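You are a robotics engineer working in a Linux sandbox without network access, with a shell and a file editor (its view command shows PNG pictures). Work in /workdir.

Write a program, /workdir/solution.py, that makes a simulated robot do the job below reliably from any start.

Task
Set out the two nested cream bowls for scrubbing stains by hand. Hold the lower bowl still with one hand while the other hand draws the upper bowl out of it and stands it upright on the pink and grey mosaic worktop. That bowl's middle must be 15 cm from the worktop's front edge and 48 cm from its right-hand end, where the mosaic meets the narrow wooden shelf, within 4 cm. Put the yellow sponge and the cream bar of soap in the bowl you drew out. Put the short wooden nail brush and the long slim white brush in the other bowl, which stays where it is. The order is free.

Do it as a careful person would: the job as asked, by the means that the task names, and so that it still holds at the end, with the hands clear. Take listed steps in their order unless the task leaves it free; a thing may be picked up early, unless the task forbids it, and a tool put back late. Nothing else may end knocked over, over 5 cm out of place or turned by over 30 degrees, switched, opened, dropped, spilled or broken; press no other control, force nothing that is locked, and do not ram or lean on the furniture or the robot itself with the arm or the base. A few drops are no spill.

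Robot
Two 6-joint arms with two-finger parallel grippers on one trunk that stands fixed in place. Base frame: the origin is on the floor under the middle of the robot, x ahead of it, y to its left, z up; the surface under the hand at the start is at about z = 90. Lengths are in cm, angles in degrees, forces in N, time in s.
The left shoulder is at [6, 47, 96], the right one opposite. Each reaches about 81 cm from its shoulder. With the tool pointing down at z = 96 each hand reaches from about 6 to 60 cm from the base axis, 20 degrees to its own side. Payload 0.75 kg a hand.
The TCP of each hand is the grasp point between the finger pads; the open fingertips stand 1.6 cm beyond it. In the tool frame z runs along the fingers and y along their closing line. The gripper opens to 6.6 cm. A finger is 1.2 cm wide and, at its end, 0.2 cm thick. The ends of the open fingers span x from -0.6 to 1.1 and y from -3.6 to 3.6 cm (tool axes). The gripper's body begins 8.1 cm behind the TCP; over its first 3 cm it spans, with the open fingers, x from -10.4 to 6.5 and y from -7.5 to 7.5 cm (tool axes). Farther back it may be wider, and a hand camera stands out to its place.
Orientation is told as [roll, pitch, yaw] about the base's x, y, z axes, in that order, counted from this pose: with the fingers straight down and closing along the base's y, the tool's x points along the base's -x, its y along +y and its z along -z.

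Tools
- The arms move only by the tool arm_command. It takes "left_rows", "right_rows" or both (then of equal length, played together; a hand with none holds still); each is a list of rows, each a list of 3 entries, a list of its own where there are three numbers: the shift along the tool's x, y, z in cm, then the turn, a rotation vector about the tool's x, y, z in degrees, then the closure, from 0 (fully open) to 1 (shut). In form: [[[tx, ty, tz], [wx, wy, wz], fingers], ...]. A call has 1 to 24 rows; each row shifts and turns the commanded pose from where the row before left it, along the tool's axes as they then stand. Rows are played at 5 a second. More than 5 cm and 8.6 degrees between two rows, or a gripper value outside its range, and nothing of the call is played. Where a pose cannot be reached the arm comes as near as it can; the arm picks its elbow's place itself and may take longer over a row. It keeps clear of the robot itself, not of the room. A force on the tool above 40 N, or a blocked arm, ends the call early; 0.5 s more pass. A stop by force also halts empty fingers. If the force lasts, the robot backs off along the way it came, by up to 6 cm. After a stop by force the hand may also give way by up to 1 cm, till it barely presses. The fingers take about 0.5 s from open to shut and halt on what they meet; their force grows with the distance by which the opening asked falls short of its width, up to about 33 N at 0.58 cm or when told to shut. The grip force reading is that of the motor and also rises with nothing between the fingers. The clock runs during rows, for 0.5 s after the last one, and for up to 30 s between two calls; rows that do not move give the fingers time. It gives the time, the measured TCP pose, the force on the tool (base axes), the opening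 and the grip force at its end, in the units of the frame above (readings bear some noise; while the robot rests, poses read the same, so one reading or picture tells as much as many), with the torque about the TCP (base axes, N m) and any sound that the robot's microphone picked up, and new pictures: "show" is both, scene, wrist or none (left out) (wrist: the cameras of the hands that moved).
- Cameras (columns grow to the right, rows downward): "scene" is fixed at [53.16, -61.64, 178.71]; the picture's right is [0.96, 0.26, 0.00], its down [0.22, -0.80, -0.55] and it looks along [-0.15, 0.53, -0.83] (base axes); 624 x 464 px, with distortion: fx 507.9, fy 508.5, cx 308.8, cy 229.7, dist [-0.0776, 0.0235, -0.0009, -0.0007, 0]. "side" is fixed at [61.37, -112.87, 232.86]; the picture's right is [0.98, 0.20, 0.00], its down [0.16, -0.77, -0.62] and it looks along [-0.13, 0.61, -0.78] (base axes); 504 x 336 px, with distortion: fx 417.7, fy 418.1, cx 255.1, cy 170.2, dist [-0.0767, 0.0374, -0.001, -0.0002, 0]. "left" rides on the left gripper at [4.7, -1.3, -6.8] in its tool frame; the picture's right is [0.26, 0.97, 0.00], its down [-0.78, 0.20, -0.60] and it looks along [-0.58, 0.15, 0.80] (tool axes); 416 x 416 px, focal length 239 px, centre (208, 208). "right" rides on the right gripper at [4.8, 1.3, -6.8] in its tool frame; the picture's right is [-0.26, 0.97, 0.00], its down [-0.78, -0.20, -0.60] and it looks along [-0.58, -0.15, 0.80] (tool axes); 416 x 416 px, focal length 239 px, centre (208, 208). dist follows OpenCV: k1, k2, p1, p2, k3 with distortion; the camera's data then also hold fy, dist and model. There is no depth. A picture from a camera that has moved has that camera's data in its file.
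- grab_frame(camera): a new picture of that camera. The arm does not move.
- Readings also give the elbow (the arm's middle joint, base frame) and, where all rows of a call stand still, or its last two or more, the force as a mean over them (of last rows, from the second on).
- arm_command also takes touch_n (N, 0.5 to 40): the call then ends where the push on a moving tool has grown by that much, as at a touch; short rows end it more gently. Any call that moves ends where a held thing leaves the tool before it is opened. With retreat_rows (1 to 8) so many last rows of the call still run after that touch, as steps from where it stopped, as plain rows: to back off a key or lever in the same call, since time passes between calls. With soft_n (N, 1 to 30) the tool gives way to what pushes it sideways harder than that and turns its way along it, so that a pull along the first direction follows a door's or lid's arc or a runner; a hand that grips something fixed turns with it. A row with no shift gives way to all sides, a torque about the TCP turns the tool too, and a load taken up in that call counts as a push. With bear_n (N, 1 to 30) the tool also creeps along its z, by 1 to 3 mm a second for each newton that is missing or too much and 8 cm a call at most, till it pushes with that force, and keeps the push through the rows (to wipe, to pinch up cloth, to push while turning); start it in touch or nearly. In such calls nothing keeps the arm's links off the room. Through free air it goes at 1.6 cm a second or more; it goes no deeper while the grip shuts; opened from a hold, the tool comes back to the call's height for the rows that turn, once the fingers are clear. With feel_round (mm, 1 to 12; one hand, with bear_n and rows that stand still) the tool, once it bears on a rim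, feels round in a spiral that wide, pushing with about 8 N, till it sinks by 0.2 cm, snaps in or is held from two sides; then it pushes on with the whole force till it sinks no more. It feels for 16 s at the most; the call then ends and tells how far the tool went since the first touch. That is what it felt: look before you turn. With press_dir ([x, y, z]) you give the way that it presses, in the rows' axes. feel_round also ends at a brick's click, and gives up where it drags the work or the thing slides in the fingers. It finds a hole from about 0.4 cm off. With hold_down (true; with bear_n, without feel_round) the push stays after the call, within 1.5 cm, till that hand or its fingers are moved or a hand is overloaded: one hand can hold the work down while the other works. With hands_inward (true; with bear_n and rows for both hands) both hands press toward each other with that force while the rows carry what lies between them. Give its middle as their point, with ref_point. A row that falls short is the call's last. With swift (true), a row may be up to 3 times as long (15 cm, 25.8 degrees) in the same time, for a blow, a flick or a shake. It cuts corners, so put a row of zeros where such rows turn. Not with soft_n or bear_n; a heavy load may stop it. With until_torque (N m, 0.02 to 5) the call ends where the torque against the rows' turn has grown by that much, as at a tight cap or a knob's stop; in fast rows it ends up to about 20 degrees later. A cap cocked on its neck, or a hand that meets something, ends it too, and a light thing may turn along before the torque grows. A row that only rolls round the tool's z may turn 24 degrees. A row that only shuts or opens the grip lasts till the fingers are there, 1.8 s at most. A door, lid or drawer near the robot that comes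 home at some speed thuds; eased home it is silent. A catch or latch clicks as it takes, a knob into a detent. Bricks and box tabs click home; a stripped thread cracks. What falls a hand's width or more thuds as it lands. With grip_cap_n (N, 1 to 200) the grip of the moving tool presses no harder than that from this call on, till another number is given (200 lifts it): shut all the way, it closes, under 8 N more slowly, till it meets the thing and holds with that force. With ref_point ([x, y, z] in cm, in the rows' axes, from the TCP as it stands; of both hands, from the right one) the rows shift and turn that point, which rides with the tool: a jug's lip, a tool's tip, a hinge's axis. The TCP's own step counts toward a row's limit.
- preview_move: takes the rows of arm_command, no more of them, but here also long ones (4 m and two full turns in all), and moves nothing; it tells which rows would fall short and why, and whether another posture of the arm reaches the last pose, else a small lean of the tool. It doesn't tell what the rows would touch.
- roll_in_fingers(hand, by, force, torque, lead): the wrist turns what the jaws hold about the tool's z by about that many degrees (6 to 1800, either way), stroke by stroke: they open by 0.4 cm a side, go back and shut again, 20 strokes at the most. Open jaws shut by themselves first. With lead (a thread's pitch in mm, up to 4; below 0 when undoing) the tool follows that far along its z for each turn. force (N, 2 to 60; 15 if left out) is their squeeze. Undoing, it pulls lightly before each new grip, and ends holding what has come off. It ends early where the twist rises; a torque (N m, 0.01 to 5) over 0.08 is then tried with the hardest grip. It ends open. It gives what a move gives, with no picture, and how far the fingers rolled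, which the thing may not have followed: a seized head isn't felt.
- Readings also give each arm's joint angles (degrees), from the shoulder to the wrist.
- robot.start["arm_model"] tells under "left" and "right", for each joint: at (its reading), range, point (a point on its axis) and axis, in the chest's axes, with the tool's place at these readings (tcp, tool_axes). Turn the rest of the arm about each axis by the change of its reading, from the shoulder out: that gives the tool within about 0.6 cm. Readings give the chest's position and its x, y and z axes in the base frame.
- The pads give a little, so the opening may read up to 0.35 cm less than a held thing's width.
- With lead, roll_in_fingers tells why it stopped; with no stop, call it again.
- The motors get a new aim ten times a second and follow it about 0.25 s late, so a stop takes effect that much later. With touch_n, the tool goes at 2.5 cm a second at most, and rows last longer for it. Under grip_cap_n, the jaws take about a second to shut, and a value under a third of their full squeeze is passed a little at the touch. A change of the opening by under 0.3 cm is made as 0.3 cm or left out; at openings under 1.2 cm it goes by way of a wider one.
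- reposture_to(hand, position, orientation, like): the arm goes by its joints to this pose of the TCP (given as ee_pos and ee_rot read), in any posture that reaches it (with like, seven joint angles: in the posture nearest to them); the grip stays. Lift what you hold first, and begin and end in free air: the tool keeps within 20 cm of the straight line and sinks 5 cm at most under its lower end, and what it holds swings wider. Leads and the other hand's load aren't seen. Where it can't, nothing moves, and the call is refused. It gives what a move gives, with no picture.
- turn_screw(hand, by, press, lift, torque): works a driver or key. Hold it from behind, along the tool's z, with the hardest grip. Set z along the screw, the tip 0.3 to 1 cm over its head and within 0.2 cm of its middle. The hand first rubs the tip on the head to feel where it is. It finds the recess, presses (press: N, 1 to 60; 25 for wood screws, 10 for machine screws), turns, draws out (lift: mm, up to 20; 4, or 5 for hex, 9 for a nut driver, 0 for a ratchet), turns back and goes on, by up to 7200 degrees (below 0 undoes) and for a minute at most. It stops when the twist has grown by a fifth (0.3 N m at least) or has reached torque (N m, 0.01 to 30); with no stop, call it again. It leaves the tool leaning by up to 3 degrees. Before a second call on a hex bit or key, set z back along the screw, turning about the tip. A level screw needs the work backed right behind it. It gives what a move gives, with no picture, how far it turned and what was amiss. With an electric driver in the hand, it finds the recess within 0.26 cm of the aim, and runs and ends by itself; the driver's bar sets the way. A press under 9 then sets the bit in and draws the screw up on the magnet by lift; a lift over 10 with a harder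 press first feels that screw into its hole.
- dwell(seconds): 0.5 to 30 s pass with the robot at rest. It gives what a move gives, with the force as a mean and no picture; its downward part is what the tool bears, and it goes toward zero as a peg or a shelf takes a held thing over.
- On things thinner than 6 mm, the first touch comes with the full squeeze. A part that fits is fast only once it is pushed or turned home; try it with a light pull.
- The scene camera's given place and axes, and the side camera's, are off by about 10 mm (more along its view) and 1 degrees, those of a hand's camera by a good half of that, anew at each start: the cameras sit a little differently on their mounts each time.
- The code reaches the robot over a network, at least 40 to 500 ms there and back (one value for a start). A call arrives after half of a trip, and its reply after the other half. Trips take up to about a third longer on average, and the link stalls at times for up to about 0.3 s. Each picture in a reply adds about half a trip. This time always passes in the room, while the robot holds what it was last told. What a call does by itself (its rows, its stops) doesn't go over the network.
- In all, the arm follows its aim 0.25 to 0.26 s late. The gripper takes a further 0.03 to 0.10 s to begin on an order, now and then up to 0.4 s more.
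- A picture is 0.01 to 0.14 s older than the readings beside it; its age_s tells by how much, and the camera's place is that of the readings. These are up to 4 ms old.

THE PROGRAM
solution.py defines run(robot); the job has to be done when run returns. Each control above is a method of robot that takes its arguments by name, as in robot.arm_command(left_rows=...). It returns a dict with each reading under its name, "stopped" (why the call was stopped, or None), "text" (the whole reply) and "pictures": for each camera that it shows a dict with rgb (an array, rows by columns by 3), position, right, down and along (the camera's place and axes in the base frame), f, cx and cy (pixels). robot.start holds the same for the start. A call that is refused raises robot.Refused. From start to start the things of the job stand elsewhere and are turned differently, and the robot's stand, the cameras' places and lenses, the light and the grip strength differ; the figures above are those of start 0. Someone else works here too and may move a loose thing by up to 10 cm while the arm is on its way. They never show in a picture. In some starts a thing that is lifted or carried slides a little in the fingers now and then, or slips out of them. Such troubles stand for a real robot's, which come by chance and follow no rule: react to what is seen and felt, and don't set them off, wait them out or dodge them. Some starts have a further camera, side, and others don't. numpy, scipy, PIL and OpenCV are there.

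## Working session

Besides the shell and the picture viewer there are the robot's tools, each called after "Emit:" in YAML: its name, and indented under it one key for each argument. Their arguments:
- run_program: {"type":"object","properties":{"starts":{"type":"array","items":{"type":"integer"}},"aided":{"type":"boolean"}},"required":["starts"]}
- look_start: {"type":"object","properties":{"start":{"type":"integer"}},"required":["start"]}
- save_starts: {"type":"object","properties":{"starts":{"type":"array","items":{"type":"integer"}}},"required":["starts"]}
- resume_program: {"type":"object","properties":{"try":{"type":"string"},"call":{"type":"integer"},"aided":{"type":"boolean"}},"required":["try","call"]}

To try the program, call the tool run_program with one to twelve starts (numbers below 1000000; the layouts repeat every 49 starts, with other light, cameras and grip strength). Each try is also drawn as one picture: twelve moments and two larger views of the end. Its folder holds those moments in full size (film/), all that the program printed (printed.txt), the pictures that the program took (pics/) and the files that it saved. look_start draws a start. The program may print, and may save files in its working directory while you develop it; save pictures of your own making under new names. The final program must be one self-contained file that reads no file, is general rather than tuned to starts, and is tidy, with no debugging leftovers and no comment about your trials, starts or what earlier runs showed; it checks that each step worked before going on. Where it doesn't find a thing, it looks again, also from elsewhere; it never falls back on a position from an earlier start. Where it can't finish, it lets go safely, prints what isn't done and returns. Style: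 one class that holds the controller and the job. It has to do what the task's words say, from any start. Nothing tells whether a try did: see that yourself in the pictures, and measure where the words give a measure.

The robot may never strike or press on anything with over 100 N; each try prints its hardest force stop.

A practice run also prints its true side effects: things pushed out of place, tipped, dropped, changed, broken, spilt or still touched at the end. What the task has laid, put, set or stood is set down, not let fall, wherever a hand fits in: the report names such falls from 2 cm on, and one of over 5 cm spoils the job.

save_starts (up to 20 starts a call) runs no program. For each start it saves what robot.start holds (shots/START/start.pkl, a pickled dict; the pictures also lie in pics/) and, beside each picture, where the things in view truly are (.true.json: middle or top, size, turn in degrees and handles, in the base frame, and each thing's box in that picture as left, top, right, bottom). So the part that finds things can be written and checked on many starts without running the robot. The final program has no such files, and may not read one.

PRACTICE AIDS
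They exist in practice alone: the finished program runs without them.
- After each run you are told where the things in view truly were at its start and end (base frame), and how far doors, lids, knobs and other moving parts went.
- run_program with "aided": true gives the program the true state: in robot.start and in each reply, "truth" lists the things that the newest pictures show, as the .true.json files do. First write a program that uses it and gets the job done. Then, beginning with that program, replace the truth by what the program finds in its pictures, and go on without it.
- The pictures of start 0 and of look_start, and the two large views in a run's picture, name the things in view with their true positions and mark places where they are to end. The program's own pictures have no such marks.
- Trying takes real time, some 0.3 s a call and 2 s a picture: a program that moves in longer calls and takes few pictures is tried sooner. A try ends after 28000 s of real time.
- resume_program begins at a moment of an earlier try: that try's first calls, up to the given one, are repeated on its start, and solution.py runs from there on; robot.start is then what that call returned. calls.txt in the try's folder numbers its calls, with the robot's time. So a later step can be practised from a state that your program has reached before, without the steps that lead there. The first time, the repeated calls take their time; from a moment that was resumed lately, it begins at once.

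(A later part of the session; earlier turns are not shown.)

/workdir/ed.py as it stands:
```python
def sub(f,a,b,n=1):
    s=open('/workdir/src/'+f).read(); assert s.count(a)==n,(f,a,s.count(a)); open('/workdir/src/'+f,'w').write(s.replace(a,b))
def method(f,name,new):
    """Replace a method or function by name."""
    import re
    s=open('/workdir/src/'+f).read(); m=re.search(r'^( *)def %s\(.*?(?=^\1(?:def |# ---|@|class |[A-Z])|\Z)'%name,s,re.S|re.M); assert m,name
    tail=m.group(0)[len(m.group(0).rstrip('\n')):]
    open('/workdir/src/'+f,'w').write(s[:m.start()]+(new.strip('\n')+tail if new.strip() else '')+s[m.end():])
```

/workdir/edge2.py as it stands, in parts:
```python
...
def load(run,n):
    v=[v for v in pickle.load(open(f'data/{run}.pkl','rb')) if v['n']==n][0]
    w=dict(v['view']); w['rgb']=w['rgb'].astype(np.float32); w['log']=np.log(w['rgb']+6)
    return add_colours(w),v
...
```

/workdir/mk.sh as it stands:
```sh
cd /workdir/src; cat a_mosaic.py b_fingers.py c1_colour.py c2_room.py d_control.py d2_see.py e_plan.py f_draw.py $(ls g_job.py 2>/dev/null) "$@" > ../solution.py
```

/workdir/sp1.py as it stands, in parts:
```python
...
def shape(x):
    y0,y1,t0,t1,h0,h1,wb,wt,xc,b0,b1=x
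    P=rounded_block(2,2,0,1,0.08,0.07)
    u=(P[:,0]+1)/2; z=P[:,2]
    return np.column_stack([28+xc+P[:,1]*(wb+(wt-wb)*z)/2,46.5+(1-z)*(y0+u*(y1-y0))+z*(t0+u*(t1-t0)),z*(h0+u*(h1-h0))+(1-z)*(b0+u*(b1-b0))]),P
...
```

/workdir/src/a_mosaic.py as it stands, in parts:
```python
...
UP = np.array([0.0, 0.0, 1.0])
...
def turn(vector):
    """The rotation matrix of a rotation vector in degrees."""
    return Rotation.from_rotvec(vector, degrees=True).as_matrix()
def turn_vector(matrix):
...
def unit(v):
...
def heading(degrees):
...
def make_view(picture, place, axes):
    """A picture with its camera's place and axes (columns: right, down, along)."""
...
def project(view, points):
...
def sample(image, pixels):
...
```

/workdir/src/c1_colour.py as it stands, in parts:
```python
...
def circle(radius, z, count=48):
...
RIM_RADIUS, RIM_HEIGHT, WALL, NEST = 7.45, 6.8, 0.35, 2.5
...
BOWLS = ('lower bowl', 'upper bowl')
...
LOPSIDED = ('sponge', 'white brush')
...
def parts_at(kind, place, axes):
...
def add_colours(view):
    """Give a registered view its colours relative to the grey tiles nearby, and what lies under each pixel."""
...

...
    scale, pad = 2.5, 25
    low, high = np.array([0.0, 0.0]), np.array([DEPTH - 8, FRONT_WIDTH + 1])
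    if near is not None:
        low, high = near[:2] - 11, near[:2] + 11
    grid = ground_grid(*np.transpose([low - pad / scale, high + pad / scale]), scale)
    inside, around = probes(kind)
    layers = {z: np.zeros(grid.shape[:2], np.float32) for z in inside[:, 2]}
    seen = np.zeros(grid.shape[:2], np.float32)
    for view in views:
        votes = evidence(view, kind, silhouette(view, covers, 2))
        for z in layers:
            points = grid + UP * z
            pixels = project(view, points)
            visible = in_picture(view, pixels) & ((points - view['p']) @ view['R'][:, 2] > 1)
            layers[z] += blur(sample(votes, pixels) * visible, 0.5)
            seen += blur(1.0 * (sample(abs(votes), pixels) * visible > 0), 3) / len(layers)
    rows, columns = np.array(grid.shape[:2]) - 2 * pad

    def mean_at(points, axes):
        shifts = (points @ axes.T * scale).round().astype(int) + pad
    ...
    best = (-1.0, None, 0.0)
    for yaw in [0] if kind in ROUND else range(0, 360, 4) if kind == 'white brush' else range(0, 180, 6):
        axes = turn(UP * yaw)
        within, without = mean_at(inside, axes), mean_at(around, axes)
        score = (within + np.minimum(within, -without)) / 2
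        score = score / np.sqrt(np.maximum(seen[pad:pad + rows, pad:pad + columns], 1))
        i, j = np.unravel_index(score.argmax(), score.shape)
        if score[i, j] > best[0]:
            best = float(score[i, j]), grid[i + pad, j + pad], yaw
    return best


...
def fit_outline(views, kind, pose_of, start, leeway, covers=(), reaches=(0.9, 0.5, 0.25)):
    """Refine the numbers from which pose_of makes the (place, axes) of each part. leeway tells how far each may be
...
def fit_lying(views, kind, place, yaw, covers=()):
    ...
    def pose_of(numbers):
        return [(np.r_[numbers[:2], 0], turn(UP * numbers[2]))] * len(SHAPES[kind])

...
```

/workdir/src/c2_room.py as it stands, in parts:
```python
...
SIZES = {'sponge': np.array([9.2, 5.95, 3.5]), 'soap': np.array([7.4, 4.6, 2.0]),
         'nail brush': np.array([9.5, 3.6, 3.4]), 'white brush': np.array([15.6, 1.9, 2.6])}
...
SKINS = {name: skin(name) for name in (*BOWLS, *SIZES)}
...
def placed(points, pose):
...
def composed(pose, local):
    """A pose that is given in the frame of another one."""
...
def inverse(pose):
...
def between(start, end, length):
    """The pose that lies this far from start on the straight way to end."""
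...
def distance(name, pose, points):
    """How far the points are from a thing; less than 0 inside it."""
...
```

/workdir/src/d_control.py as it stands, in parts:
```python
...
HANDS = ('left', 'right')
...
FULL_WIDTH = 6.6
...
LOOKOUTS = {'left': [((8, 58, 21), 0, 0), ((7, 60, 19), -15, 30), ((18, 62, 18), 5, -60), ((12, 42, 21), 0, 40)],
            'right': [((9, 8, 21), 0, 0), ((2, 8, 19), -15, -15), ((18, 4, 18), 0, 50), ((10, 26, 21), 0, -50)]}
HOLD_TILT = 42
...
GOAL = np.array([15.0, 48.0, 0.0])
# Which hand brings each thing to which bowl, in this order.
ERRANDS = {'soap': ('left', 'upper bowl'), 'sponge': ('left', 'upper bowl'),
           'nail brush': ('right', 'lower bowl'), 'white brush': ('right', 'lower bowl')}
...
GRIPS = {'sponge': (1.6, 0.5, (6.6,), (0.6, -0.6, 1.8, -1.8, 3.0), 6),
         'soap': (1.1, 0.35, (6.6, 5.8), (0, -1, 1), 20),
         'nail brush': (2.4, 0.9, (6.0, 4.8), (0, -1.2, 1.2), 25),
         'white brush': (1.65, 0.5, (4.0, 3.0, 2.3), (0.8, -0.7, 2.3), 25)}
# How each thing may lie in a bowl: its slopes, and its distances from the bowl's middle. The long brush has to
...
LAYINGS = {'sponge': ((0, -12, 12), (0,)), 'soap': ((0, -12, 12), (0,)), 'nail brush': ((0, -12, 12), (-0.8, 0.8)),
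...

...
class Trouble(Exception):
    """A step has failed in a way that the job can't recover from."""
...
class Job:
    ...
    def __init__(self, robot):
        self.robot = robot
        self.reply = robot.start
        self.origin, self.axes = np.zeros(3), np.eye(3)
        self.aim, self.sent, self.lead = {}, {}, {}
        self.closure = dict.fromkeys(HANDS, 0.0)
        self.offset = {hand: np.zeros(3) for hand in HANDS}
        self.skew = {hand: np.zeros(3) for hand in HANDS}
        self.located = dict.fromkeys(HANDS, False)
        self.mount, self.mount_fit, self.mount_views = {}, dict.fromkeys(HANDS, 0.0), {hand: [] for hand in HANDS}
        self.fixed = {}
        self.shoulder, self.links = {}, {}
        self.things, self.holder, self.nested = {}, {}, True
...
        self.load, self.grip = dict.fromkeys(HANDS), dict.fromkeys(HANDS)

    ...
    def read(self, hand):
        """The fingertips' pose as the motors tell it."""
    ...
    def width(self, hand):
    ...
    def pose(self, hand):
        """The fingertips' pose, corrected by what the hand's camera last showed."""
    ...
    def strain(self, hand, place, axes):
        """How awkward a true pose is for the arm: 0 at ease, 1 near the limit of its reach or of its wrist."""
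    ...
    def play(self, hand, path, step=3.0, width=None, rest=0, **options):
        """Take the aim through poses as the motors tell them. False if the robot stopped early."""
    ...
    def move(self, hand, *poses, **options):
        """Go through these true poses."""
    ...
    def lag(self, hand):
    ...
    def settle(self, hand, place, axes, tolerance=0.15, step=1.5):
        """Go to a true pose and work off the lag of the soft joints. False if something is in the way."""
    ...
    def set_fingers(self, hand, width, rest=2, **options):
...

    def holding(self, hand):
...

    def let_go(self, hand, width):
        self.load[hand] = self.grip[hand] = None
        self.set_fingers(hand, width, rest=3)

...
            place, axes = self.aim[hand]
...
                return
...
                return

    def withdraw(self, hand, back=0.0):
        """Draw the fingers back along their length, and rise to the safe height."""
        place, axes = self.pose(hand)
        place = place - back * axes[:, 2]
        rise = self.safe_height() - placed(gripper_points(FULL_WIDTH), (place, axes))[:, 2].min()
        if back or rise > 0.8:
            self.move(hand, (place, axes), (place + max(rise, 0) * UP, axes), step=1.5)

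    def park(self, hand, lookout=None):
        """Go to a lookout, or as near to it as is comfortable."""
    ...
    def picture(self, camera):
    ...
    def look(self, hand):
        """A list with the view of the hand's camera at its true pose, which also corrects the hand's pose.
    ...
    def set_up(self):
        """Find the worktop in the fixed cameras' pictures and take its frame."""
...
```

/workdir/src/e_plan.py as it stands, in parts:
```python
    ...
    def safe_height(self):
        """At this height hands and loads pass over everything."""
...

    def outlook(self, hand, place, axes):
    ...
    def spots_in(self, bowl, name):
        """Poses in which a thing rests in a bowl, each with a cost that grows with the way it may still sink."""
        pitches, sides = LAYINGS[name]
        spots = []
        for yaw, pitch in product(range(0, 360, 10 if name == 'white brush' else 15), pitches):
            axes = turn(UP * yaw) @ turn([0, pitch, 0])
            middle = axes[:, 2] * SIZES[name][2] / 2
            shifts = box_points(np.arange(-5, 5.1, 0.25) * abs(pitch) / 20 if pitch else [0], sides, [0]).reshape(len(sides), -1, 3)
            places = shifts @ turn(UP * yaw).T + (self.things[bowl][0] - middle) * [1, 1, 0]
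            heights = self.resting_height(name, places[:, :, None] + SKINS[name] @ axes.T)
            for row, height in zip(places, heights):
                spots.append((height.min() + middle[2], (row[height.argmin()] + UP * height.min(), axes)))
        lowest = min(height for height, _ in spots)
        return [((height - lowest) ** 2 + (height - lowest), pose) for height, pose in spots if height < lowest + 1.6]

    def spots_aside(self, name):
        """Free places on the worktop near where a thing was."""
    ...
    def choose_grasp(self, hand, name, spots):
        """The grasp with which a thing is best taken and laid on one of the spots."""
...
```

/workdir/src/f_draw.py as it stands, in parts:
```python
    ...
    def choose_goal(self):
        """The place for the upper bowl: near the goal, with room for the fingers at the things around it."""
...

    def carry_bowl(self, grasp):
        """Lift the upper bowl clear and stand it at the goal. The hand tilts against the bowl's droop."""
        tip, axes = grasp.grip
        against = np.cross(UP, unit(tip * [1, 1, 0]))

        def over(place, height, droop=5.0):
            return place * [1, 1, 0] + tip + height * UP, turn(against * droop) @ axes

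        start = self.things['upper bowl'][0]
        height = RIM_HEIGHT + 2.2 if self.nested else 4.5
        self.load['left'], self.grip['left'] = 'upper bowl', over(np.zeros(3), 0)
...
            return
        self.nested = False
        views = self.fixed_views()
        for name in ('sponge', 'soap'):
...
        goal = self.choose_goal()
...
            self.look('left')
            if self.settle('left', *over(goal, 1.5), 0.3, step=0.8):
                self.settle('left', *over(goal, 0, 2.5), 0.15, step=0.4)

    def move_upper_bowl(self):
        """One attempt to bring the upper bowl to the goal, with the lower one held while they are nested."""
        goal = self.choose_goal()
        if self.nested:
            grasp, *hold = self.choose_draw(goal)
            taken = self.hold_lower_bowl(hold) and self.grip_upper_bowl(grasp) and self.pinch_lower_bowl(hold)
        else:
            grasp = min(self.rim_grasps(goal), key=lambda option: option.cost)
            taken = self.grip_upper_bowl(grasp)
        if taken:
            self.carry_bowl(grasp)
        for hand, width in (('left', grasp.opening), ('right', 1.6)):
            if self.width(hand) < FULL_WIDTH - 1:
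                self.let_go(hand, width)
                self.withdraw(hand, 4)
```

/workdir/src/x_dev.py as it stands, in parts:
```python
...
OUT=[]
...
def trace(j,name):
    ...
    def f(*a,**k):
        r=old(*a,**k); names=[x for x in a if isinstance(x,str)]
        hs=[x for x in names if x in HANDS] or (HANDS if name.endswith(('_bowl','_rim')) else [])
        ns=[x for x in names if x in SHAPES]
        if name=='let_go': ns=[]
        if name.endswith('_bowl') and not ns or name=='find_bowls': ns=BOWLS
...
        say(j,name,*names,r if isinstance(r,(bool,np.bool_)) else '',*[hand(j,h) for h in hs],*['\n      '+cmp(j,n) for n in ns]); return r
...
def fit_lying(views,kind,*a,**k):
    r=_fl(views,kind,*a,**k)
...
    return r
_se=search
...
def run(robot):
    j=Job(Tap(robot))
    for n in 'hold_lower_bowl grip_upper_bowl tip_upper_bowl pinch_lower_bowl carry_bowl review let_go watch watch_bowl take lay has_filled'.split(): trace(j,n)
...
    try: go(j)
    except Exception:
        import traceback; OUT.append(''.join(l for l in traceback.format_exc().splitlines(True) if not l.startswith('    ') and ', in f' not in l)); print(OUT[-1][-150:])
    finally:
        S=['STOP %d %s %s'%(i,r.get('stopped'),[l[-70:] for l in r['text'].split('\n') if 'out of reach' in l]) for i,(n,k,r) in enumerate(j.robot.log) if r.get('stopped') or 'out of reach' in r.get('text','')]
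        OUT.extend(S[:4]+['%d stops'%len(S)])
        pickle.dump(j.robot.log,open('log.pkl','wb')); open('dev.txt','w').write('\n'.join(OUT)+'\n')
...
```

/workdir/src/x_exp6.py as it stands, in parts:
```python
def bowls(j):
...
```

View /workdir/v/c.png

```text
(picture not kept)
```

```bash
cd /workdir && cat > src/d2_see.py <<'EOF'

    # ------------------------------------------------------------ keeping track of the things

    def fixed_views(self):
        views = [make_view(self.picture(name), *pose) for name, pose in self.fixed.items()]
        return [add_colours({**view, 'hidden': np.zeros(view['rgb'].shape[:2], bool)}) for view in views]

    def look_from(self, hand, lookout):
        self.park(hand, lookout)
        return self.look(hand)

    def sightings(self, views=()):
        """Ever more views of the worktop, as the free hands go from one lookout to the next."""
        views = list(views)
        for lookouts in zip(*LOOKOUTS.values()):
            for hand, lookout in zip(HANDS, lookouts):
                if not self.load[hand]:
                    views += self.look_from(hand, lookout)
            yield views + self.fixed_views()

    def covers(self, *without):
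        """The parts of all things but these and what lies in them."""
        return [part for name, pose in self.things.items() if not {name, self.holder.get(name)} & set(without)
                for part in parts_at(name, *pose)]

    def fit_stack(self, views, place, slid=(0, 0), play=0.02):
        """Update the nested bowls from their outline near this place. The upper one has slid aside by about slid."""
        def pose_of(numbers):
            return [(np.r_[numbers[:2] + share * numbers[2:], 0], np.eye(3)) for share in (0, 1)]

        numbers, share = fit_outline(views, 'stack', pose_of, [*place[:2], *slid], [1, 1, play, play], self.covers(*BOWLS))
        if share > 0.4:
            (lower, axes), (upper, _) = pose_of(numbers)
            self.things.update({'lower bowl': (lower, axes), 'upper bowl': (upper + NEST * UP, axes)})
        return share > 0.4

    def fit_thing(self, name, views, place, yaw):
        """Update a thing on the worktop from its outline near this place and yaw. What lies in it goes with it."""
        place, yaw, share = fit_lying(views, name, place, yaw, self.covers(name))
        if share < 0.4:
            return False
        was, was_axes = self.things.get(name, (place, np.eye(3)))
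        if name not in LOPSIDED and heading(yaw) @ was_axes[:, 0] < 0:
            yaw += 180
        self.things[name] = place, turn(UP * yaw)
        self.holder.pop(name, None)
        for content in self.holder:
            if self.holder[content] == name:
                self.things[content] = self.things[content][0] + place - was, self.things[content][1]
        return True

    def recognise(self, name, views, near=None):
        """Update a thing that these views show on the worktop, or near a given place. False if they don't."""
        if name in BOWLS and self.nested:
            score, place, _ = search(views, 'stack', self.covers(*BOWLS), near)
            return score > 0.35 and self.fit_stack(views, place)
        score, place, yaw = search(views, name, self.covers(name), near)
        return score > (0.2 if name in self.holder.values() else 0.35) and self.fit_thing(name, views, place, yaw)

    def recognise_bowls(self, views, disturbed):
        """Update the bowls. If the upper one has just been handled, they may be either nested or apart."""
        near = self.things['lower bowl'][0] if 'lower bowl' in self.things else None
        if disturbed:
            covers = self.covers(*BOWLS)
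            _, place, _ = search(views, 'lower bowl', covers, near)
            self.nested = fit_lying(views, 'stack', place, 0, covers)[2] > fit_lying(views, 'lower bowl', place, 0, covers)[2]
            self.things.pop('upper bowl', None)
        return self.recognise('lower bowl', views, near) and (self.nested or self.recognise('upper bowl', views))

    def inside(self, bowl, views):
        """The colours across a bowl's opening in the fixed cameras' views; not a number where it is hidden."""
        points = np.vstack([circle(radius, RIM_HEIGHT, int(16 * radius)) for radius in np.arange(0.5, 6.3, 0.4)])
        colours = []
        for view in views[-len(self.fixed):]:
            pixels = project(view, points + self.things[bowl][0])
            colours.append([sample(np.where(view['colour'][..., 2] < -1.6, np.nan, view['colour'][..., k]), pixels)
                            for k in range(3)])
        return np.array(colours)

    def has_filled(self, bowl, views):
        """Whether a bowl's inside looks different from what it did at the last review."""
        change = abs(self.inside(bowl, views) - self.insides[bowl]) / [[0.12], [0.1], [0.22]]
        return np.mean(np.any(change > 1, axis=1), axis=1).max() > 0.025

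    def review(self, handled=None, views=()):
        """Find everything anew after a step. The thing that was handled may have arrived in its bowl."""
        missing = set(SIZES)
        for views in self.sightings(views):
            if not self.recognise_bowls(views, handled == 'upper bowl' and not self.holder):
                continue
            missing = {name for name in SIZES if name in missing and not self.recognise(name, views)} - set(self.holder)
            if handled in missing and self.has_filled(ERRANDS[handled][1], views):
                self.note_arrival(handled, ERRANDS[handled][1])
                missing.remove(handled)
            if not missing - self.lost:
                break
        else:
            if not self.recognise_bowls(views, False):
                raise Trouble('the bowls were not found standing upright')
        self.insides = {bowl: self.inside(bowl, views) for bowl in BOWLS}
        self.lost = missing
        for name in missing:
            self.things.pop(name, None)

    def note_arrival(self, name, bowl):
        """The thing has come to rest in the bowl, about as the hand had it last."""
        place, axes = self.things[name]
        self.things[name] = min((spot for _, spot in self.spots_in(bowl, name)), key=lambda spot: np.linalg.norm(
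            np.r_[(spot[0] - place)[:2], turn_vector(spot[1] @ axes.T) / 10]))
        self.holder[name] = bowl

    def watch_bowl(self, hand, name, play=0.02):
        """Look at a bowl from near by. False if its outline isn't where it was."""
        views, (place, _) = self.look(hand), self.things[name]
        if not self.nested:
            return self.fit_thing(name, views or self.fixed_views(), place, 0)
        lower, upper = (self.things[bowl][0] for bowl in BOWLS)
        return self.fit_stack(views or self.fixed_views(), lower, (upper - lower)[:2], play)

    def watch(self, hand, name):
        """Look at a loose thing from near by. False if it isn't where it was."""
        was, was_axes = self.things[name]
        if not self.fit_thing(name, self.look(hand) or self.fixed_views(), was, turn_vector(was_axes)[2]):
            return False
        place, axes = self.things[name]
        return np.linalg.norm(place - was) < 1.2 and axes[:, 0] @ was_axes[:, 0] > np.cos(np.radians(10))

    def survey(self):
        """Learn where the hands truly are, and find all the things."""
        views = []
        for hand in HANDS:
            seen = []
            for lookout in np.roll(np.array(LOOKOUTS[hand], object), -1, 0):
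                if not seen or self.mount_fit[hand] < 0.8:
                    seen += self.look_from(hand, tuple(lookout))
            if not seen:
                raise Trouble(f"the {hand} hand's camera doesn't show the worktop")
            views += seen
        self.review(views=views)
EOF
cat > src/g_job.py <<'EOF'

    # ------------------------------------------------------------ the loose things

    def take(self, hand, name, spots):
        """Pick a thing up in a way that suits the spots. False if it has moved or got away."""
        grasp = self.choose_grasp(hand, name, spots)
        if grasp is None:
            raise Trouble(f'there is no way to take the {name}')
        planned = inverse(self.things[name])
        at, above = composed(planned, grasp.pose), composed(planned, grasp.above)

        def approach(length):
            return composed(self.things[name], between(at, above, length))

        place, axes = grasp.above
        aside = place + 3 * unit(axes[:, 0] * [1, 1, 0]) * (self.strain(hand, place + 3 * axes[:, 0], axes) < 0.8)
        self.move(hand, (aside, axes))
        if not self.watch(hand, name):
            return False
        self.move(hand, composed(self.things[name], above), approach(4), width=grasp.opening, step=1.5)
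        if not (self.settle(hand, *approach(3.5), 0.3) and self.watch(hand, name)):
            return False
        if not (self.settle(hand, *approach(2.8), 0.15) and self.settle(hand, *approach(0), 0.2, step=0.7)):
            return False
        self.set_fingers(hand, 0, rest=5, grip_cap_n=GRIPS[name][4])
        self.load[hand] = name
        if self.holding(hand):
            way = approach(2), composed(self.things[name], above)
            self.grip[hand] = grasp.grip
            self.move(hand, *way, step=1.2)
        if self.holding(hand):
            return True
        self.let_go(hand, grasp.opening)
        return False

    def lay(self, hand, name, spots, bowl):
        """Set the thing in the hand down on the best of the spots, unless it gets away."""
        release = self.release(hand, name, self.grip[hand], spots())
        self.move(hand, release.above, step=2)
        if bowl and self.holding(hand):
            if not (self.watch_bowl(hand, bowl) or any(
                    self.recognise(bowl, views, self.things[bowl][0]) for views in self.sightings())):
                raise Trouble(f'the {bowl} was not found')
            release = self.release(hand, name, self.grip[hand], spots())
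            self.move(hand, release.above, step=2)
        if self.holding(hand):
            self.move(hand, between(release.pose, release.above, 3.6), step=1.2)
            self.settle(hand, *between(release.pose, release.above, 2.8), 0.2, step=0.7)
            self.lower(hand, between(release.pose, release.above, -0.2)[0])
        self.let_go(hand, release.opening)
        self.move(hand, release.above, step=1.2)

    def bring(self, name, bowl=None):
        """One attempt to put a thing into a bowl, or else out of the way."""
        def spots():
            return self.spots_in(bowl, name) if bowl else self.spots_aside(name)

        hand = ERRANDS[name][0]
        if self.take(hand, name, spots()):
            self.lay(hand, name, spots, bowl)
        self.review(name)

    # ------------------------------------------------------------ the job

    def undone(self):
        """The things that are not yet where they belong."""
        stands = not self.nested and np.linalg.norm(self.things.get('upper bowl', [-GOAL])[0] - GOAL) < 3.2
        return ['upper bowl'] * (not stands) + [name for name in ERRANDS if name not in self.holder]

    def attempt(self, name):
        if name in self.lost:
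            self.lost.remove(name)
            self.review()
        elif name in ERRANDS:
            self.bring(name, ERRANDS[name][1])
        elif np.linalg.norm(self.choose_goal() - GOAL) > 2.8:
            loose = [name for name in SIZES if name in self.things and name not in self.holder]
            self.bring(min(loose, key=lambda name: distance(name, self.things[name], GOAL)))
        else:
            self.move_upper_bowl()
            self.review(name)

    def free_hands(self):
        """Set down what the hands hold, and take them clear."""
        for hand in HANDS:
            if self.grip[hand]:
                self.lower(hand, self.pose(hand)[0] - UP * placed(SKINS[self.load[hand]], self.things[self.load[hand]])[:, 2].min())
            if self.load[hand]:
                self.let_go(hand, min(self.width(hand) + 1.5, FULL_WIDTH))
                self.withdraw(hand, 3)
            self.park(hand)

    def work(self):
        self.set_up()
        self.survey()
        attempts = dict.fromkeys(['upper bowl', *ERRANDS], 0)
        while True:
            names = [name for name in self.undone()[:1 if self.nested else None] if attempts[name] < ATTEMPTS]
            if not names:
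                return
            attempts[names[0]] += 1
            try:
                self.attempt(names[0])
            except Trouble as trouble:
                print(f'{trouble}; looking again')
                attempts[names[0]] += 1
                self.free_hands()
                self.review()

    def run(self):
        try:
            self.work()
        except (Trouble, self.robot.Refused) as trouble:
            print(f'Giving up: {trouble}')
        if self.aim:
            self.free_hands()
        for name in self.undone():
            print(f'Not done: the {name} is not ' + (f'in the {ERRANDS[name][1]}' if name in ERRANDS else 'in its place'))
EOF
cat > t3.py <<'EOF'
from ed import *
sub('c1_colour.py','''def search(views, kind, covers, near=None, reach=0.0, height=0.0):
    """The best place and yaw for a thing that stands at this height, with a score of 1 for a clear view of it.
    covers holds the parts of other things; near and reach limit the search."""''','''def search(views, kind, covers, near=None):
    """The best place and yaw for a thing on the worktop, with a score of 1 for a clear view of it.
    covers holds the parts of other things; near limits the search to the surroundings of a place."""''')
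sub('c1_colour.py',"near[:2] - reach, near[:2] + reach","near[:2] - 11, near[:2] + 11")
sub('c1_colour.py',"grid + UP * (z + height)","grid + UP * z")
sub('c1_colour.py',"grid[i + pad, j + pad] + UP * height, yaw","grid[i + pad, j + pad], yaw")
sub('c1_colour.py',"np.r_[numbers[:2], place[2]]","np.r_[numbers[:2], 0]",2)
sub('d_control.py',"""        self.things, self.holder, self.nested = {}, {}, True
""","""        self.things, self.holder, self.nested = {}, {}, True
        self.insides, self.lost = {}, set()
""")
sub('d_control.py',"HOLD_TILT = 42\n","HOLD_TILT = 42\nATTEMPTS = 7\n")
sub('d_control.py',"""           'white brush': ((-27, 27), (-4, -3.5, -3, -2.5, 0, 2.5, 3, 3.5, 4))}""","""           'white brush': ((20,), (-3.4, -3, -2.6, -2.2, 0, 2.2, 2.6, 3, 3.4))}""")
sub('d_control.py',"""The long brush has to
# lean on the rim, beside the short one.""","""The long brush has to
# lean on the rim, head down beside the short one.""")
sub('d_control.py','''    def withdraw(self, hand, back=0.0):''','''    def holding(self, hand):
        name = self.load[hand]
        return name is not None and self.width(hand) > (0.15 if name in BOWLS else 0.3 * SIZES[name][1])

    def let_go(self, hand, width):
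        self.load[hand] = self.grip[hand] = None
        self.set_fingers(hand, width, rest=3)

    def lower(self, hand, end):
        """Go toward a true place in small steps, till what the hand holds comes to rest and the hand falls behind."""
        way, length, least = unit(end - self.pose(hand)[0]), 0.8, np.inf
        while self.holding(hand) and (end - self.pose(hand)[0]) @ way > 0.15:
            place, axes = self.aim[hand]
            if not self.play(hand, [(place + length * way, axes)]):
                return
            behind, length = -self.lag(hand) @ way, 0.4
            least = min(least, behind)
            if behind > least + 0.75:
                self.play(hand, [(place, axes)])
                return

    def withdraw(self, hand, back=0.0):''')
sub('e_plan.py',"""        return RIM_HEIGHT + NEST * self.nested + 2
""","""        tops = [placed(SKINS[name], self.things[name])[:, 2].max() for name in self.holder]
        return max([RIM_HEIGHT + NEST * self.nested, *tops]) + 2
""")
sub('e_plan.py',"np.arange(-5, 5.1, 0.25) * abs(pitch) / 27","np.arange(-5, 5.1, 0.25) * abs(pitch) / 20")
method('f_draw.py','find_bowls','')
method('f_draw.py','carry_bowl','''
    def carry_bowl(self, grasp):
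        """Lift the upper bowl clear and stand it at the goal. The hand tilts against the bowl's droop."""
        tip, axes = grasp.grip
        against = np.cross(UP, unit(tip * [1, 1, 0]))

        def over(place, height, droop=5.0):
            return place * [1, 1, 0] + tip + height * UP, turn(against * droop) @ axes

        start = self.things['upper bowl'][0]
        height = RIM_HEIGHT + 2.2 if self.nested else 4.5
        self.load['left'], self.grip['left'] = 'upper bowl', over(np.zeros(3), 0)
        if not (self.move('left', over(start, height), step=0.4) and self.holding('left')):
            self.lower('left', start + tip)
            return
        self.nested = False
        views = self.fixed_views()
        for name in ('sponge', 'soap'):
            if name in self.things and name not in self.holder:
                self.recognise(name, views, self.things[name][0])
        goal = self.choose_goal()
        self.move('left', over(goal, height), over(goal, 4), step=1.5)
        if self.holding('left'):
            self.look('left')
            if self.settle('left', *over(goal, 1.5), 0.3, step=0.8):
                self.settle('left', *over(goal, 0, 2.5), 0.15, step=0.4)
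''')
sub('f_draw.py',"""                self.withdraw(hand, 4)
        self.find_bowls()""","""                self.withdraw(hand, 4)""")
s=open('src/x_dev.py').read()
s=s.replace("find_bowls let_go watch watch_bowl take lay find'","review let_go watch watch_bowl take lay has_filled'").replace("if name=='survey': ns=list(j.things)","if name=='review': ns=list(j.things); hs=[]").replace("'survey hold","'hold").replace("def go(j): j.work()","def go(j): j.run()")
s=s.replace("""    if OUT: OUT.append('      fit %s n%d %.2f'%(kind[:5],len(views),r[2]))
    return r
""","""    OUT.append('      f %s n%d %.2f'%(kind[:5],len(views),r[2]))
    return r
_se=search
def search(views,kind,*a,**k):
    r=_se(views,kind,*a,**k); OUT.append('      s %s %.2f'%(kind[:5],r[0])); return r
""")
s=s.replace("""    try: go(j)""","""    hf=j.has_filled
    def has_filled(b,v):
        c=abs(j.inside(b,v)-j.insides[b])/[[0.12],[0.1],[0.22]]; OUT.append('      filled %s'%np.mean(np.any(c>1,axis=1),axis=1).round(3)); return hf(b,v)
    j.has_filled=has_filled
    try: go(j)""")
open('src/x_dev.py','w').write(s)
EOF
python t3.py; sh mk.sh x_dev.py; python -c "import solution"; cat plan1.py; tail -c 300 src/f_draw.py
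```

```text
from offl import *
def desc(j,h,p,n,w):
    l,y=lean_and_yaw(p[1],j.facing(h,p[0])); return 'lean %2.0f yaw %4.0f st %.2f room %.2f out %.2f'%(np.linalg.norm(l),y-j.facing(h,p[0]),j.strain(h,*p),min(9,j.room(placed(gripper_points(w),p),[n])),j.outlook(h,p[0]+4*UP,p[1]))
for s in map(int,sys.argv[2:]):
    j=job(s); j.things['upper bowl']=GOAL+[-1,0,0],np.eye(3)
    for h,n,b in(('left','soap','upper bowl'),('left','sponge','upper bowl'),('right','nail brush','lower bowl'),('right','white brush','lower bowl')):
        t=time.time(); sp=j.spots_in(b,n); t1=time.time(); g=j.choose_grasp(h,n,sp)
        if g is None: print(s,n,'NONE'); continue
        r=j.release(h,n,g.grip,sp)
        if g.cost>float(sys.argv[1]): print(s,'%-11s cost %.1f (rel %.1f)'%(n,g.cost,r.cost),'off %4.1f w %.1f'%(g.grip[0][0],g.opening),desc(j,h,g.pose,n,g.opening),'%.2f |'%j.strain(h,*g.above),desc(j,h,r.pose,n,r.opening),'%.2f'%j.strain(h,*r.above),'z %.1f pitch %3.0f'%(r.spot[0][2],np.degrees(np.arcsin(-r.spot[1][2,0]))),((r.spot[0]-j.things[b][0])@r.spot[1][:,1]).round(1),'t %.1f %.1f'%(t1-t,time.time()-t1))
        j.things[n]=r.spot
           taken = self.grip_upper_bowl(grasp)
        if taken:
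            self.carry_bowl(grasp)
        for hand, width in (('left', grasp.opening), ('right', 1.6)):
            if self.width(hand) < FULL_WIDTH - 1:
                self.let_go(hand, width)
                self.withdraw(hand, 4)
```

```bash
cd /workdir && (python plan1.py 2.5 $(seq 0 19) > /tmp/p1 2>&1 & python plan1.py 2.5 $(seq 20 39) > /tmp/p2 2>&1; wait; cat /tmp/p1 /tmp/p2 | cut -c1-220)
```

```text
14 sponge      cost 2.7 (rel 0.9) off  2.1 w 6.6 lean 50 yaw  -67 st 0.15 room 0.72 out 0.75 0.76 | lean 38 yaw   92 st 0.00 room 0.67 out 0.21 0.00 z 3.8 pitch -12 0.0 t 0.0 0.7
14 nail brush  cost 2.7 (rel 1.6) off  0.6 w 6.0 lean 31 yaw  -50 st 0.25 room 0.59 out 0.83 0.10 | lean 30 yaw   -5 st 0.48 room 0.40 out 0.17 0.70 z 2.1 pitch  -0 0.8 t 0.1 1.0
14 white brush cost 3.5 (rel 3.1) off  1.9 w 4.0 lean 20 yaw  -34 st 0.00 room 8.50 out 0.62 0.00 | lean 40 yaw   16 st 0.47 room 0.30 out 0.33 0.44 z 5.2 pitch  20 -3.4 t 0.2 1.2
27 nail brush  cost 3.4 (rel 1.3) off  0.2 w 4.8 lean 40 yaw   44 st 0.85 room 0.74 out 0.79 0.51 | lean 28 yaw   25 st 0.00 room 0.38 out 0.17 0.19 z 2.2 pitch -12 0.8 t 0.1 0.6
```

```bash
cd /workdir && python plan1.py 0 0 1 2 3 4 5 | grep brush | cut -c1-220; cat > summ3.py <<'EOF'
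"""summ3.py RUN...: short summary of dev logs"""
import sys,re,glob
for r in sys.argv[1:]:
  for d in sorted(glob.glob(f'runs/{r}*'),key=lambda d:int(d.split('start')[1])):
    try: T=open(d+'/dev.txt').read()
    except Exception: print(d,'no log'); continue
    L=T.split('\n'); bad=[' '.join(l.split()[:1]+l.split()[2:6]) for l in L if re.match(r'\d+ \d+s',l) and ' False' in l]
    fin={}
    for l in L:
        m=re.match(r' +(lower|upper|sponge|soap|nail brush|white brush) true \[(.*?)\] t(\d+)',l)
        if m: fin[m.group(1)]=([float(x) for x in m.group(2).split()],int(m.group(3)))
    import numpy as np
    def rel(n,b):
        if n not in fin or b not in fin: return n[:5]+' ?'
        d=np.array(fin[n][0])-fin[b][0]; return '%s r%.1f z%.1f t%d'%(n[:5],np.hypot(*d[:2]),fin[n][0][2],fin[n][1])
    print(d[5:],'reviews',T.count(' review'),'goal %.1f'%np.hypot(*(np.array(fin['upper'][0][:2])-[15,48])) if 'upper' in fin else '',*[rel(*a) for a in(('soap','upper'),('sponge','upper'),('nail brush','lower'),('white brush','lower'))],L[-2],'TRACEBACK' if 'Traceback' in T else '',sep=' | ')
    if bad: print('    ',bad[:12])
EOF
```

```text
0 nail brush  cost 0.0 (rel 0.0) off  0.2 w 6.0 lean 10 yaw   -3 st 0.00 room 5.28 out 0.71 0.00 | lean 10 yaw  -36 st 0.00 room 1.74 out 0.25 0.00 z 2.1 pitch  -0 -0.8 t 0.1 1.2
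0 white brush cost 0.2 (rel 0.2) off  0.6 w 4.0 lean 10 yaw   59 st 0.00 room 5.88 out 0.96 0.00 | lean 30 yaw  -24 st 0.00 room 0.86 out 0.25 0.00 z 4.7 pitch  20 -3.0 t 0.3 1.2
1 nail brush  cost 0.0 (rel 0.0) off  0.0 w 6.0 lean  0 yaw   58 st 0.00 room 2.91 out 1.00 0.00 | lean  0 yaw  -47 st 0.00 room 1.81 out 0.29 0.00 z 2.1 pitch  -0 0.8 t 0.1 1.2
1 white brush cost 0.2 (rel 0.2) off  0.6 w 4.0 lean 10 yaw  -35 st 0.00 room 8.04 out 0.75 0.00 | lean 30 yaw  -39 st 0.00 room 0.78 out 0.38 0.00 z 4.7 pitch  20 -3.0 t 0.3 1.3
2 nail brush  cost 0.1 (rel 0.0) off -0.5 w 6.0 lean 20 yaw   -7 st 0.00 room 8.50 out 0.62 0.00 | lean 20 yaw   -5 st 0.00 room 0.83 out 0.17 0.10 z 2.1 pitch  -0 0.8 t 0.1 1.3
2 white brush cost 0.3 (rel 0.3) off  0.6 w 4.0 lean 10 yaw   37 st 0.00 room 7.90 out 0.62 0.00 | lean 30 yaw   -4 st 0.00 room 0.69 out 0.29 0.18 z 4.7 pitch  20 -3.0 t 0.3 1.4
3 nail brush  cost 0.7 (rel 0.2) off -1.0 w 6.0 lean 13 yaw  -39 st 0.00 room 0.72 out 0.83 0.00 | lean 22 yaw  -20 st 0.00 room 1.01 out 0.17 0.00 z 2.2 pitch -12 -0.8 t 0.1 1.2
3 white brush cost 0.7 (rel 0.7) off  0.6 w 4.0 lean 10 yaw  -45 st 0.00 room 7.03 out 0.83 0.00 | lean 30 yaw  -13 st 0.11 room 0.61 out 0.25 0.44 z 4.7 pitch  20 -3.0 t 0.3 1.4
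4 nail brush  cost 0.2 (rel 0.0) off -0.5 w 6.0 lean 20 yaw   17 st 0.16 room 1.88 out 0.92 0.32 | lean 20 yaw  -29 st 0.00 room 0.83 out 0.21 0.00 z 2.1 pitch  -0 0.8 t 0.1 1.3
4 white brush cost 0.8 (rel 0.6) off  1.3 w 4.0 lean 30 yaw  -33 st 0.00 room 6.61 out 0.67 0.00 | lean 10 yaw  -49 st 0.00 room 0.56 out 0.54 0.25 z 4.7 pitch  20 3.0 t 0.3 1.4
5 nail brush  cost 2.2 (rel 0.2) off -0.6 w 6.0 lean 43 yaw   71 st 0.68 room 4.98 out 0.79 0.45 | lean 28 yaw   24 st 0.00 room 0.92 out 0.21 0.23 z 2.2 pitch -12 0.8 t 0.1 1.1
5 white brush cost 0.4 (rel 0.4) off  0.6 w 4.0 lean 10 yaw  -91 st 0.00 room 8.05 out 0.79 0.00 | lean 30 yaw   24 st 0.00 room 0.85 out 0.25 0.00 z 4.7 pitch  20 -3.0 t 0.3 1.4
```

Emit:
run_program:
  starts: [1,2,3,5,6,7]
  aided: true

```text
start 1: the program ran to its end; ended at 399 s after 269 calls; force stops 0; side effects: none; picture: runs/018_start1/film.png
truly, at the start (base frame, cm): cereal bowl middle [38.4, -11.0, 93.4], turned -90.0 degrees; cereal bowl middle [38.4, -11.0, 95.9], turned -108.0 degrees; mosaic worktop top [49.0, -6.0, 90.0], turned -90.0 degrees; nail brush middle [43.4, -24.0, 91.7], turned -90.0 degrees; stain brush middle [37.7, -34.1, 91.3], turned 78.0 degrees; sponge middle [51.0, 6.5, 91.4]; soap bar middle [43.0, 22.0, 91.0], turned 101.0 degrees; tap spout middle [70.5, 49.1, 114.8], turned to 0.0 degrees (shut 0.0, open 40.0)
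truly, at the end (base frame, cm): cereal bowl middle [38.1, -10.9, 93.4], turned -91.0 degrees; cereal bowl middle [36.7, 8.0, 93.4], turned -108.0 degrees; mosaic worktop top [49.0, -6.0, 90.0], turned -90.0 degrees; nail brush middle [38.1, -11.3, 93.5], turned -166.0 degrees; stain brush middle [40.7, -7.3, 96.0], turned 111.0 degrees; sponge middle [36.8, 7.8, 95.3]; soap bar middle [36.8, 8.0, 92.8], turned 104.0 degrees; soap box lid middle [65.5, -51.2, 90.4], turned -90.0 degrees
truly, parts that move: tap spout turns from 0 (shut) to 40 (open) degrees: 0 at the start, 0 to 0 on the way, 0 at the end; tap lever turns from 0 (shut) to 90 (open) degrees: 0 at the start, 0 to 0 on the way, 0 at the end

start 2: the program ran to its end; ended at 273 s after 213 calls; force stops 0; side effects: none; picture: runs/018_start2/film.png
truly, at the start (base frame, cm): cereal bowl middle [43.1, -1.0, 93.4], turned -90.0 degrees; cereal bowl middle [43.1, -1.0, 95.9], turned -108.0 degrees; mosaic worktop top [54.0, 4.0, 90.0], turned -90.0 degrees; nail brush middle [52.0, -27.3, 91.7], turned -164.0 degrees; stain brush middle [32.7, -21.4, 91.3], turned 171.0 degrees; sponge middle [56.0, 16.5, 91.4]; soap bar middle [52.4, 34.3, 91.0], turned -71.0 degrees
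truly, at the end (base frame, cm): cereal bowl middle [42.9, -0.8, 93.4], turned -95.0 degrees; cereal bowl middle [41.5, 17.8, 93.4], turned -111.0 degrees; mosaic worktop top [54.0, 4.0, 90.0], turned -90.0 degrees; nail brush middle [42.6, -0.5, 93.5], turned -108.0 degrees; stain brush middle [32.7, -21.4, 91.3], turned 171.0 degrees; sponge middle [41.1, 18.6, 95.2]; soap bar middle [41.5, 17.7, 92.8], turned -150.0 degrees; soap box lid middle [70.5, -41.2, 90.4], turned -90.0 degrees
truly, parts that move: tap lever turns from 0 (shut) to 90 (open) degrees: 0 at the start, 0 to 0 on the way, 0 at the end; tap spout turns from 0 (shut) to 40 (open) degrees: 0 at the start, 0 to 0 on the way, 0 at the end
the bowls were not found standing upright; looking again
Giving up: the bowls were not found standing upright
Not done: the nail brush is not in the lower bowl
Not done: the white brush is not in the lower bowl

start 3: the program ran to its end; ended at 485 s after 383 calls; force stops 0; side effects: none; picture: runs/018_start3/film.png
truly, at the start (base frame, cm): cereal bowl middle [43.6, -1.0, 93.4], turned -90.0 degrees; cereal bowl middle [43.6, -1.0, 95.9], turned -108.0 degrees; mosaic worktop top [54.0, 4.0, 90.0], turned -90.0 degrees; nail brush middle [46.3, -14.1, 91.7], turned 1.0 degrees; stain brush middle [43.4, -23.1, 91.3], turned 78.0 degrees; sponge middle [56.0, 16.5, 91.4]; soap bar middle [42.1, 32.7, 91.0], turned 122.0 degrees
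truly, at the end (base frame, cm): cereal bowl middle [43.6, -0.5, 93.4], turned -88.0 degrees; cereal bowl middle [41.0, 18.1, 93.4], turned -111.0 degrees; mosaic worktop top [54.0, 4.0, 90.0], turned -90.0 degrees; nail brush middle [43.8, -1.0, 93.6], turned 48.0 degrees; stain brush middle [44.6, 5.0, 96.0], turned 179.0 degrees; sponge middle [40.9, 18.0, 95.2]; soap bar middle [41.1, 18.2, 92.8], turned 30.0 degrees; soap box lid middle [70.5, -41.2, 90.4], turned -90.0 degrees
truly, parts that move: tap lever turns from 0 (shut) to 90 (open) degrees: 0 at the start, 0 to 0 on the way, 0 at the end; tap spout turns from 0 (shut) to 40 (open) degrees: 0 at the start, 0 to 0 on the way, 0 at the end
the bowls were not found standing upright; looking again
the bowls were not found standing upright; looking again
the bowls were not found standing upright; looking again
Giving up: the bowls were not found standing upright
Not done: the white brush is not in the lower bowl

start 5: the program ran to its end; ended at 399 s after 262 calls; force stops 0; side effects: none; picture: runs/018_start5/film.png
truly, at the start (base frame, cm): cereal bowl middle [41.8, -1.0, 93.4], turned -90.0 degrees; cereal bowl middle [41.8, -1.0, 95.9], turned -108.0 degrees; mosaic worktop top [54.0, 4.0, 90.0], turned -90.0 degrees; nail brush middle [58.2, -7.8, 91.7], turned -72.0 degrees; stain brush middle [48.1, -24.3, 91.2], turned 28.0 degrees; sponge middle [56.0, 16.5, 91.4]; soap bar middle [45.5, 33.6, 91.0], turned -55.0 degrees
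truly, at the end (base frame, cm): cereal bowl middle [42.1, -1.5, 93.4], turned -85.0 degrees; cereal bowl middle [41.3, 18.3, 93.4], turned -112.0 degrees; mosaic worktop top [54.0, 4.0, 90.0], turned -90.0 degrees; nail brush middle [41.5, -0.9, 93.6], turned -129.0 degrees; stain brush middle [46.8, -2.2, 95.8], turned 134.0 degrees; sponge middle [41.3, 18.2, 95.2]; soap bar middle [41.3, 18.4, 92.8], turned -74.0 degrees
truly, parts that move: tap lever turns from 0 (shut) to 90 (open) degrees: 0 at the start, 0 to 0 on the way, 0 at the end; tap spout turns from 0 (shut) to 40 (open) degrees: 0 at the start, 0 to 0 on the way, 0 at the end

start 6: the program ran to its end; ended at 286 s after 225 calls; force stops 0; side effects: none; picture: runs/018_start6/film.png
truly, at the start (base frame, cm): cereal bowl middle [46.0, -6.0, 93.4], turned -90.0 degrees; cereal bowl middle [46.0, -6.0, 95.9], turned -108.0 degrees; mosaic worktop top [54.0, -1.0, 90.0], turned -90.0 degrees; nail brush middle [59.1, -27.2, 91.7], turned 77.0 degrees; stain brush middle [36.9, -24.7, 91.3], turned -147.0 degrees; sponge middle [56.0, 11.5, 91.4]; soap bar middle [55.0, 27.0, 91.0], turned 97.0 degrees
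truly, at the end (base frame, cm): cereal bowl middle [45.9, -5.3, 93.4], turned -90.0 degrees; cereal bowl middle [41.5, 13.3, 93.4], turned -108.0 degrees; mosaic worktop top [54.0, -1.0, 90.0], turned -90.0 degrees; nail brush middle [45.9, -5.6, 93.5], turned 46.0 degrees; stain brush middle [46.5, -0.3, 96.0], turned 153.0 degrees; sponge middle [41.6, 12.8, 95.2]; soap bar middle [41.5, 13.2, 92.8], turned 90.0 degrees; soap box lid middle [70.5, -46.2, 90.4], turned -90.0 degrees
truly, parts that move: tap lever turns from 0 (shut) to 90 (open) degrees: 0 at the start, 0 to 0 on the way, 0 at the end; tap spout turns from 0 (shut) to 40 (open) degrees: 0 at the start, 0 to 0 on the way, 0 at the end; worktop light switch turns from 0 (shut) to 12 (open) degrees: 0 at the start, 0 to 0 on the way, 0 at the end; ceiling light switch turns from 0 (shut) to 12 (open) degrees: 0 at the start, 0 to 0 on the way, 0 at the end

start 7: the program ran to its end; ended at 271 s after 209 calls; force stops 0; side effects: nail brush was let fall 4 cm into its place; picture: runs/018_start7/film.png
truly, at the start (base frame, cm): cereal bowl middle [41.7, -6.0, 93.4], turned -90.0 degrees; cereal bowl middle [41.7, -6.0, 95.9], turned -108.0 degrees; mosaic worktop top [54.0, -1.0, 90.0], turned -90.0 degrees; nail brush middle [45.2, -28.5, 91.7], turned -178.0 degrees; stain brush middle [31.2, -24.8, 91.3], turned -179.0 degrees; sponge middle [56.0, 11.5, 91.4]; soap bar middle [37.9, 27.8, 91.0], turned 21.0 degrees
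truly, at the end (base frame, cm): cereal bowl middle [41.7, -5.7, 93.4], turned -89.0 degrees; cereal bowl middle [42.1, 13.3, 93.4], turned -106.0 degrees; mosaic worktop top [54.0, -1.0, 90.0], turned -90.0 degrees; nail brush middle [46.7, -21.0, 91.7], turned -165.0 degrees; stain brush middle [31.2, -24.8, 91.3], turned -179.0 degrees; sponge middle [42.5, 12.9, 95.3]; soap bar middle [42.1, 13.3, 92.8], turned 30.0 degrees; soap box lid middle [70.5, -46.2, 90.4], turned -90.0 degrees
truly, parts that move: tap spout turns from 0 (shut) to 40 (open) degrees: 0 at the start, 0 to 0 on the way, 0 at the end; tap lever turns from 0 (shut) to 90 (open) degrees: 0 at the start, 0 to 0 on the way, 0 at the end
the bowls were not found standing upright; looking again
Giving up: the bowls were not found standing upright
Not done: the nail brush is not in the lower bowl
Not done: the white brush is not in the lower bowl
```

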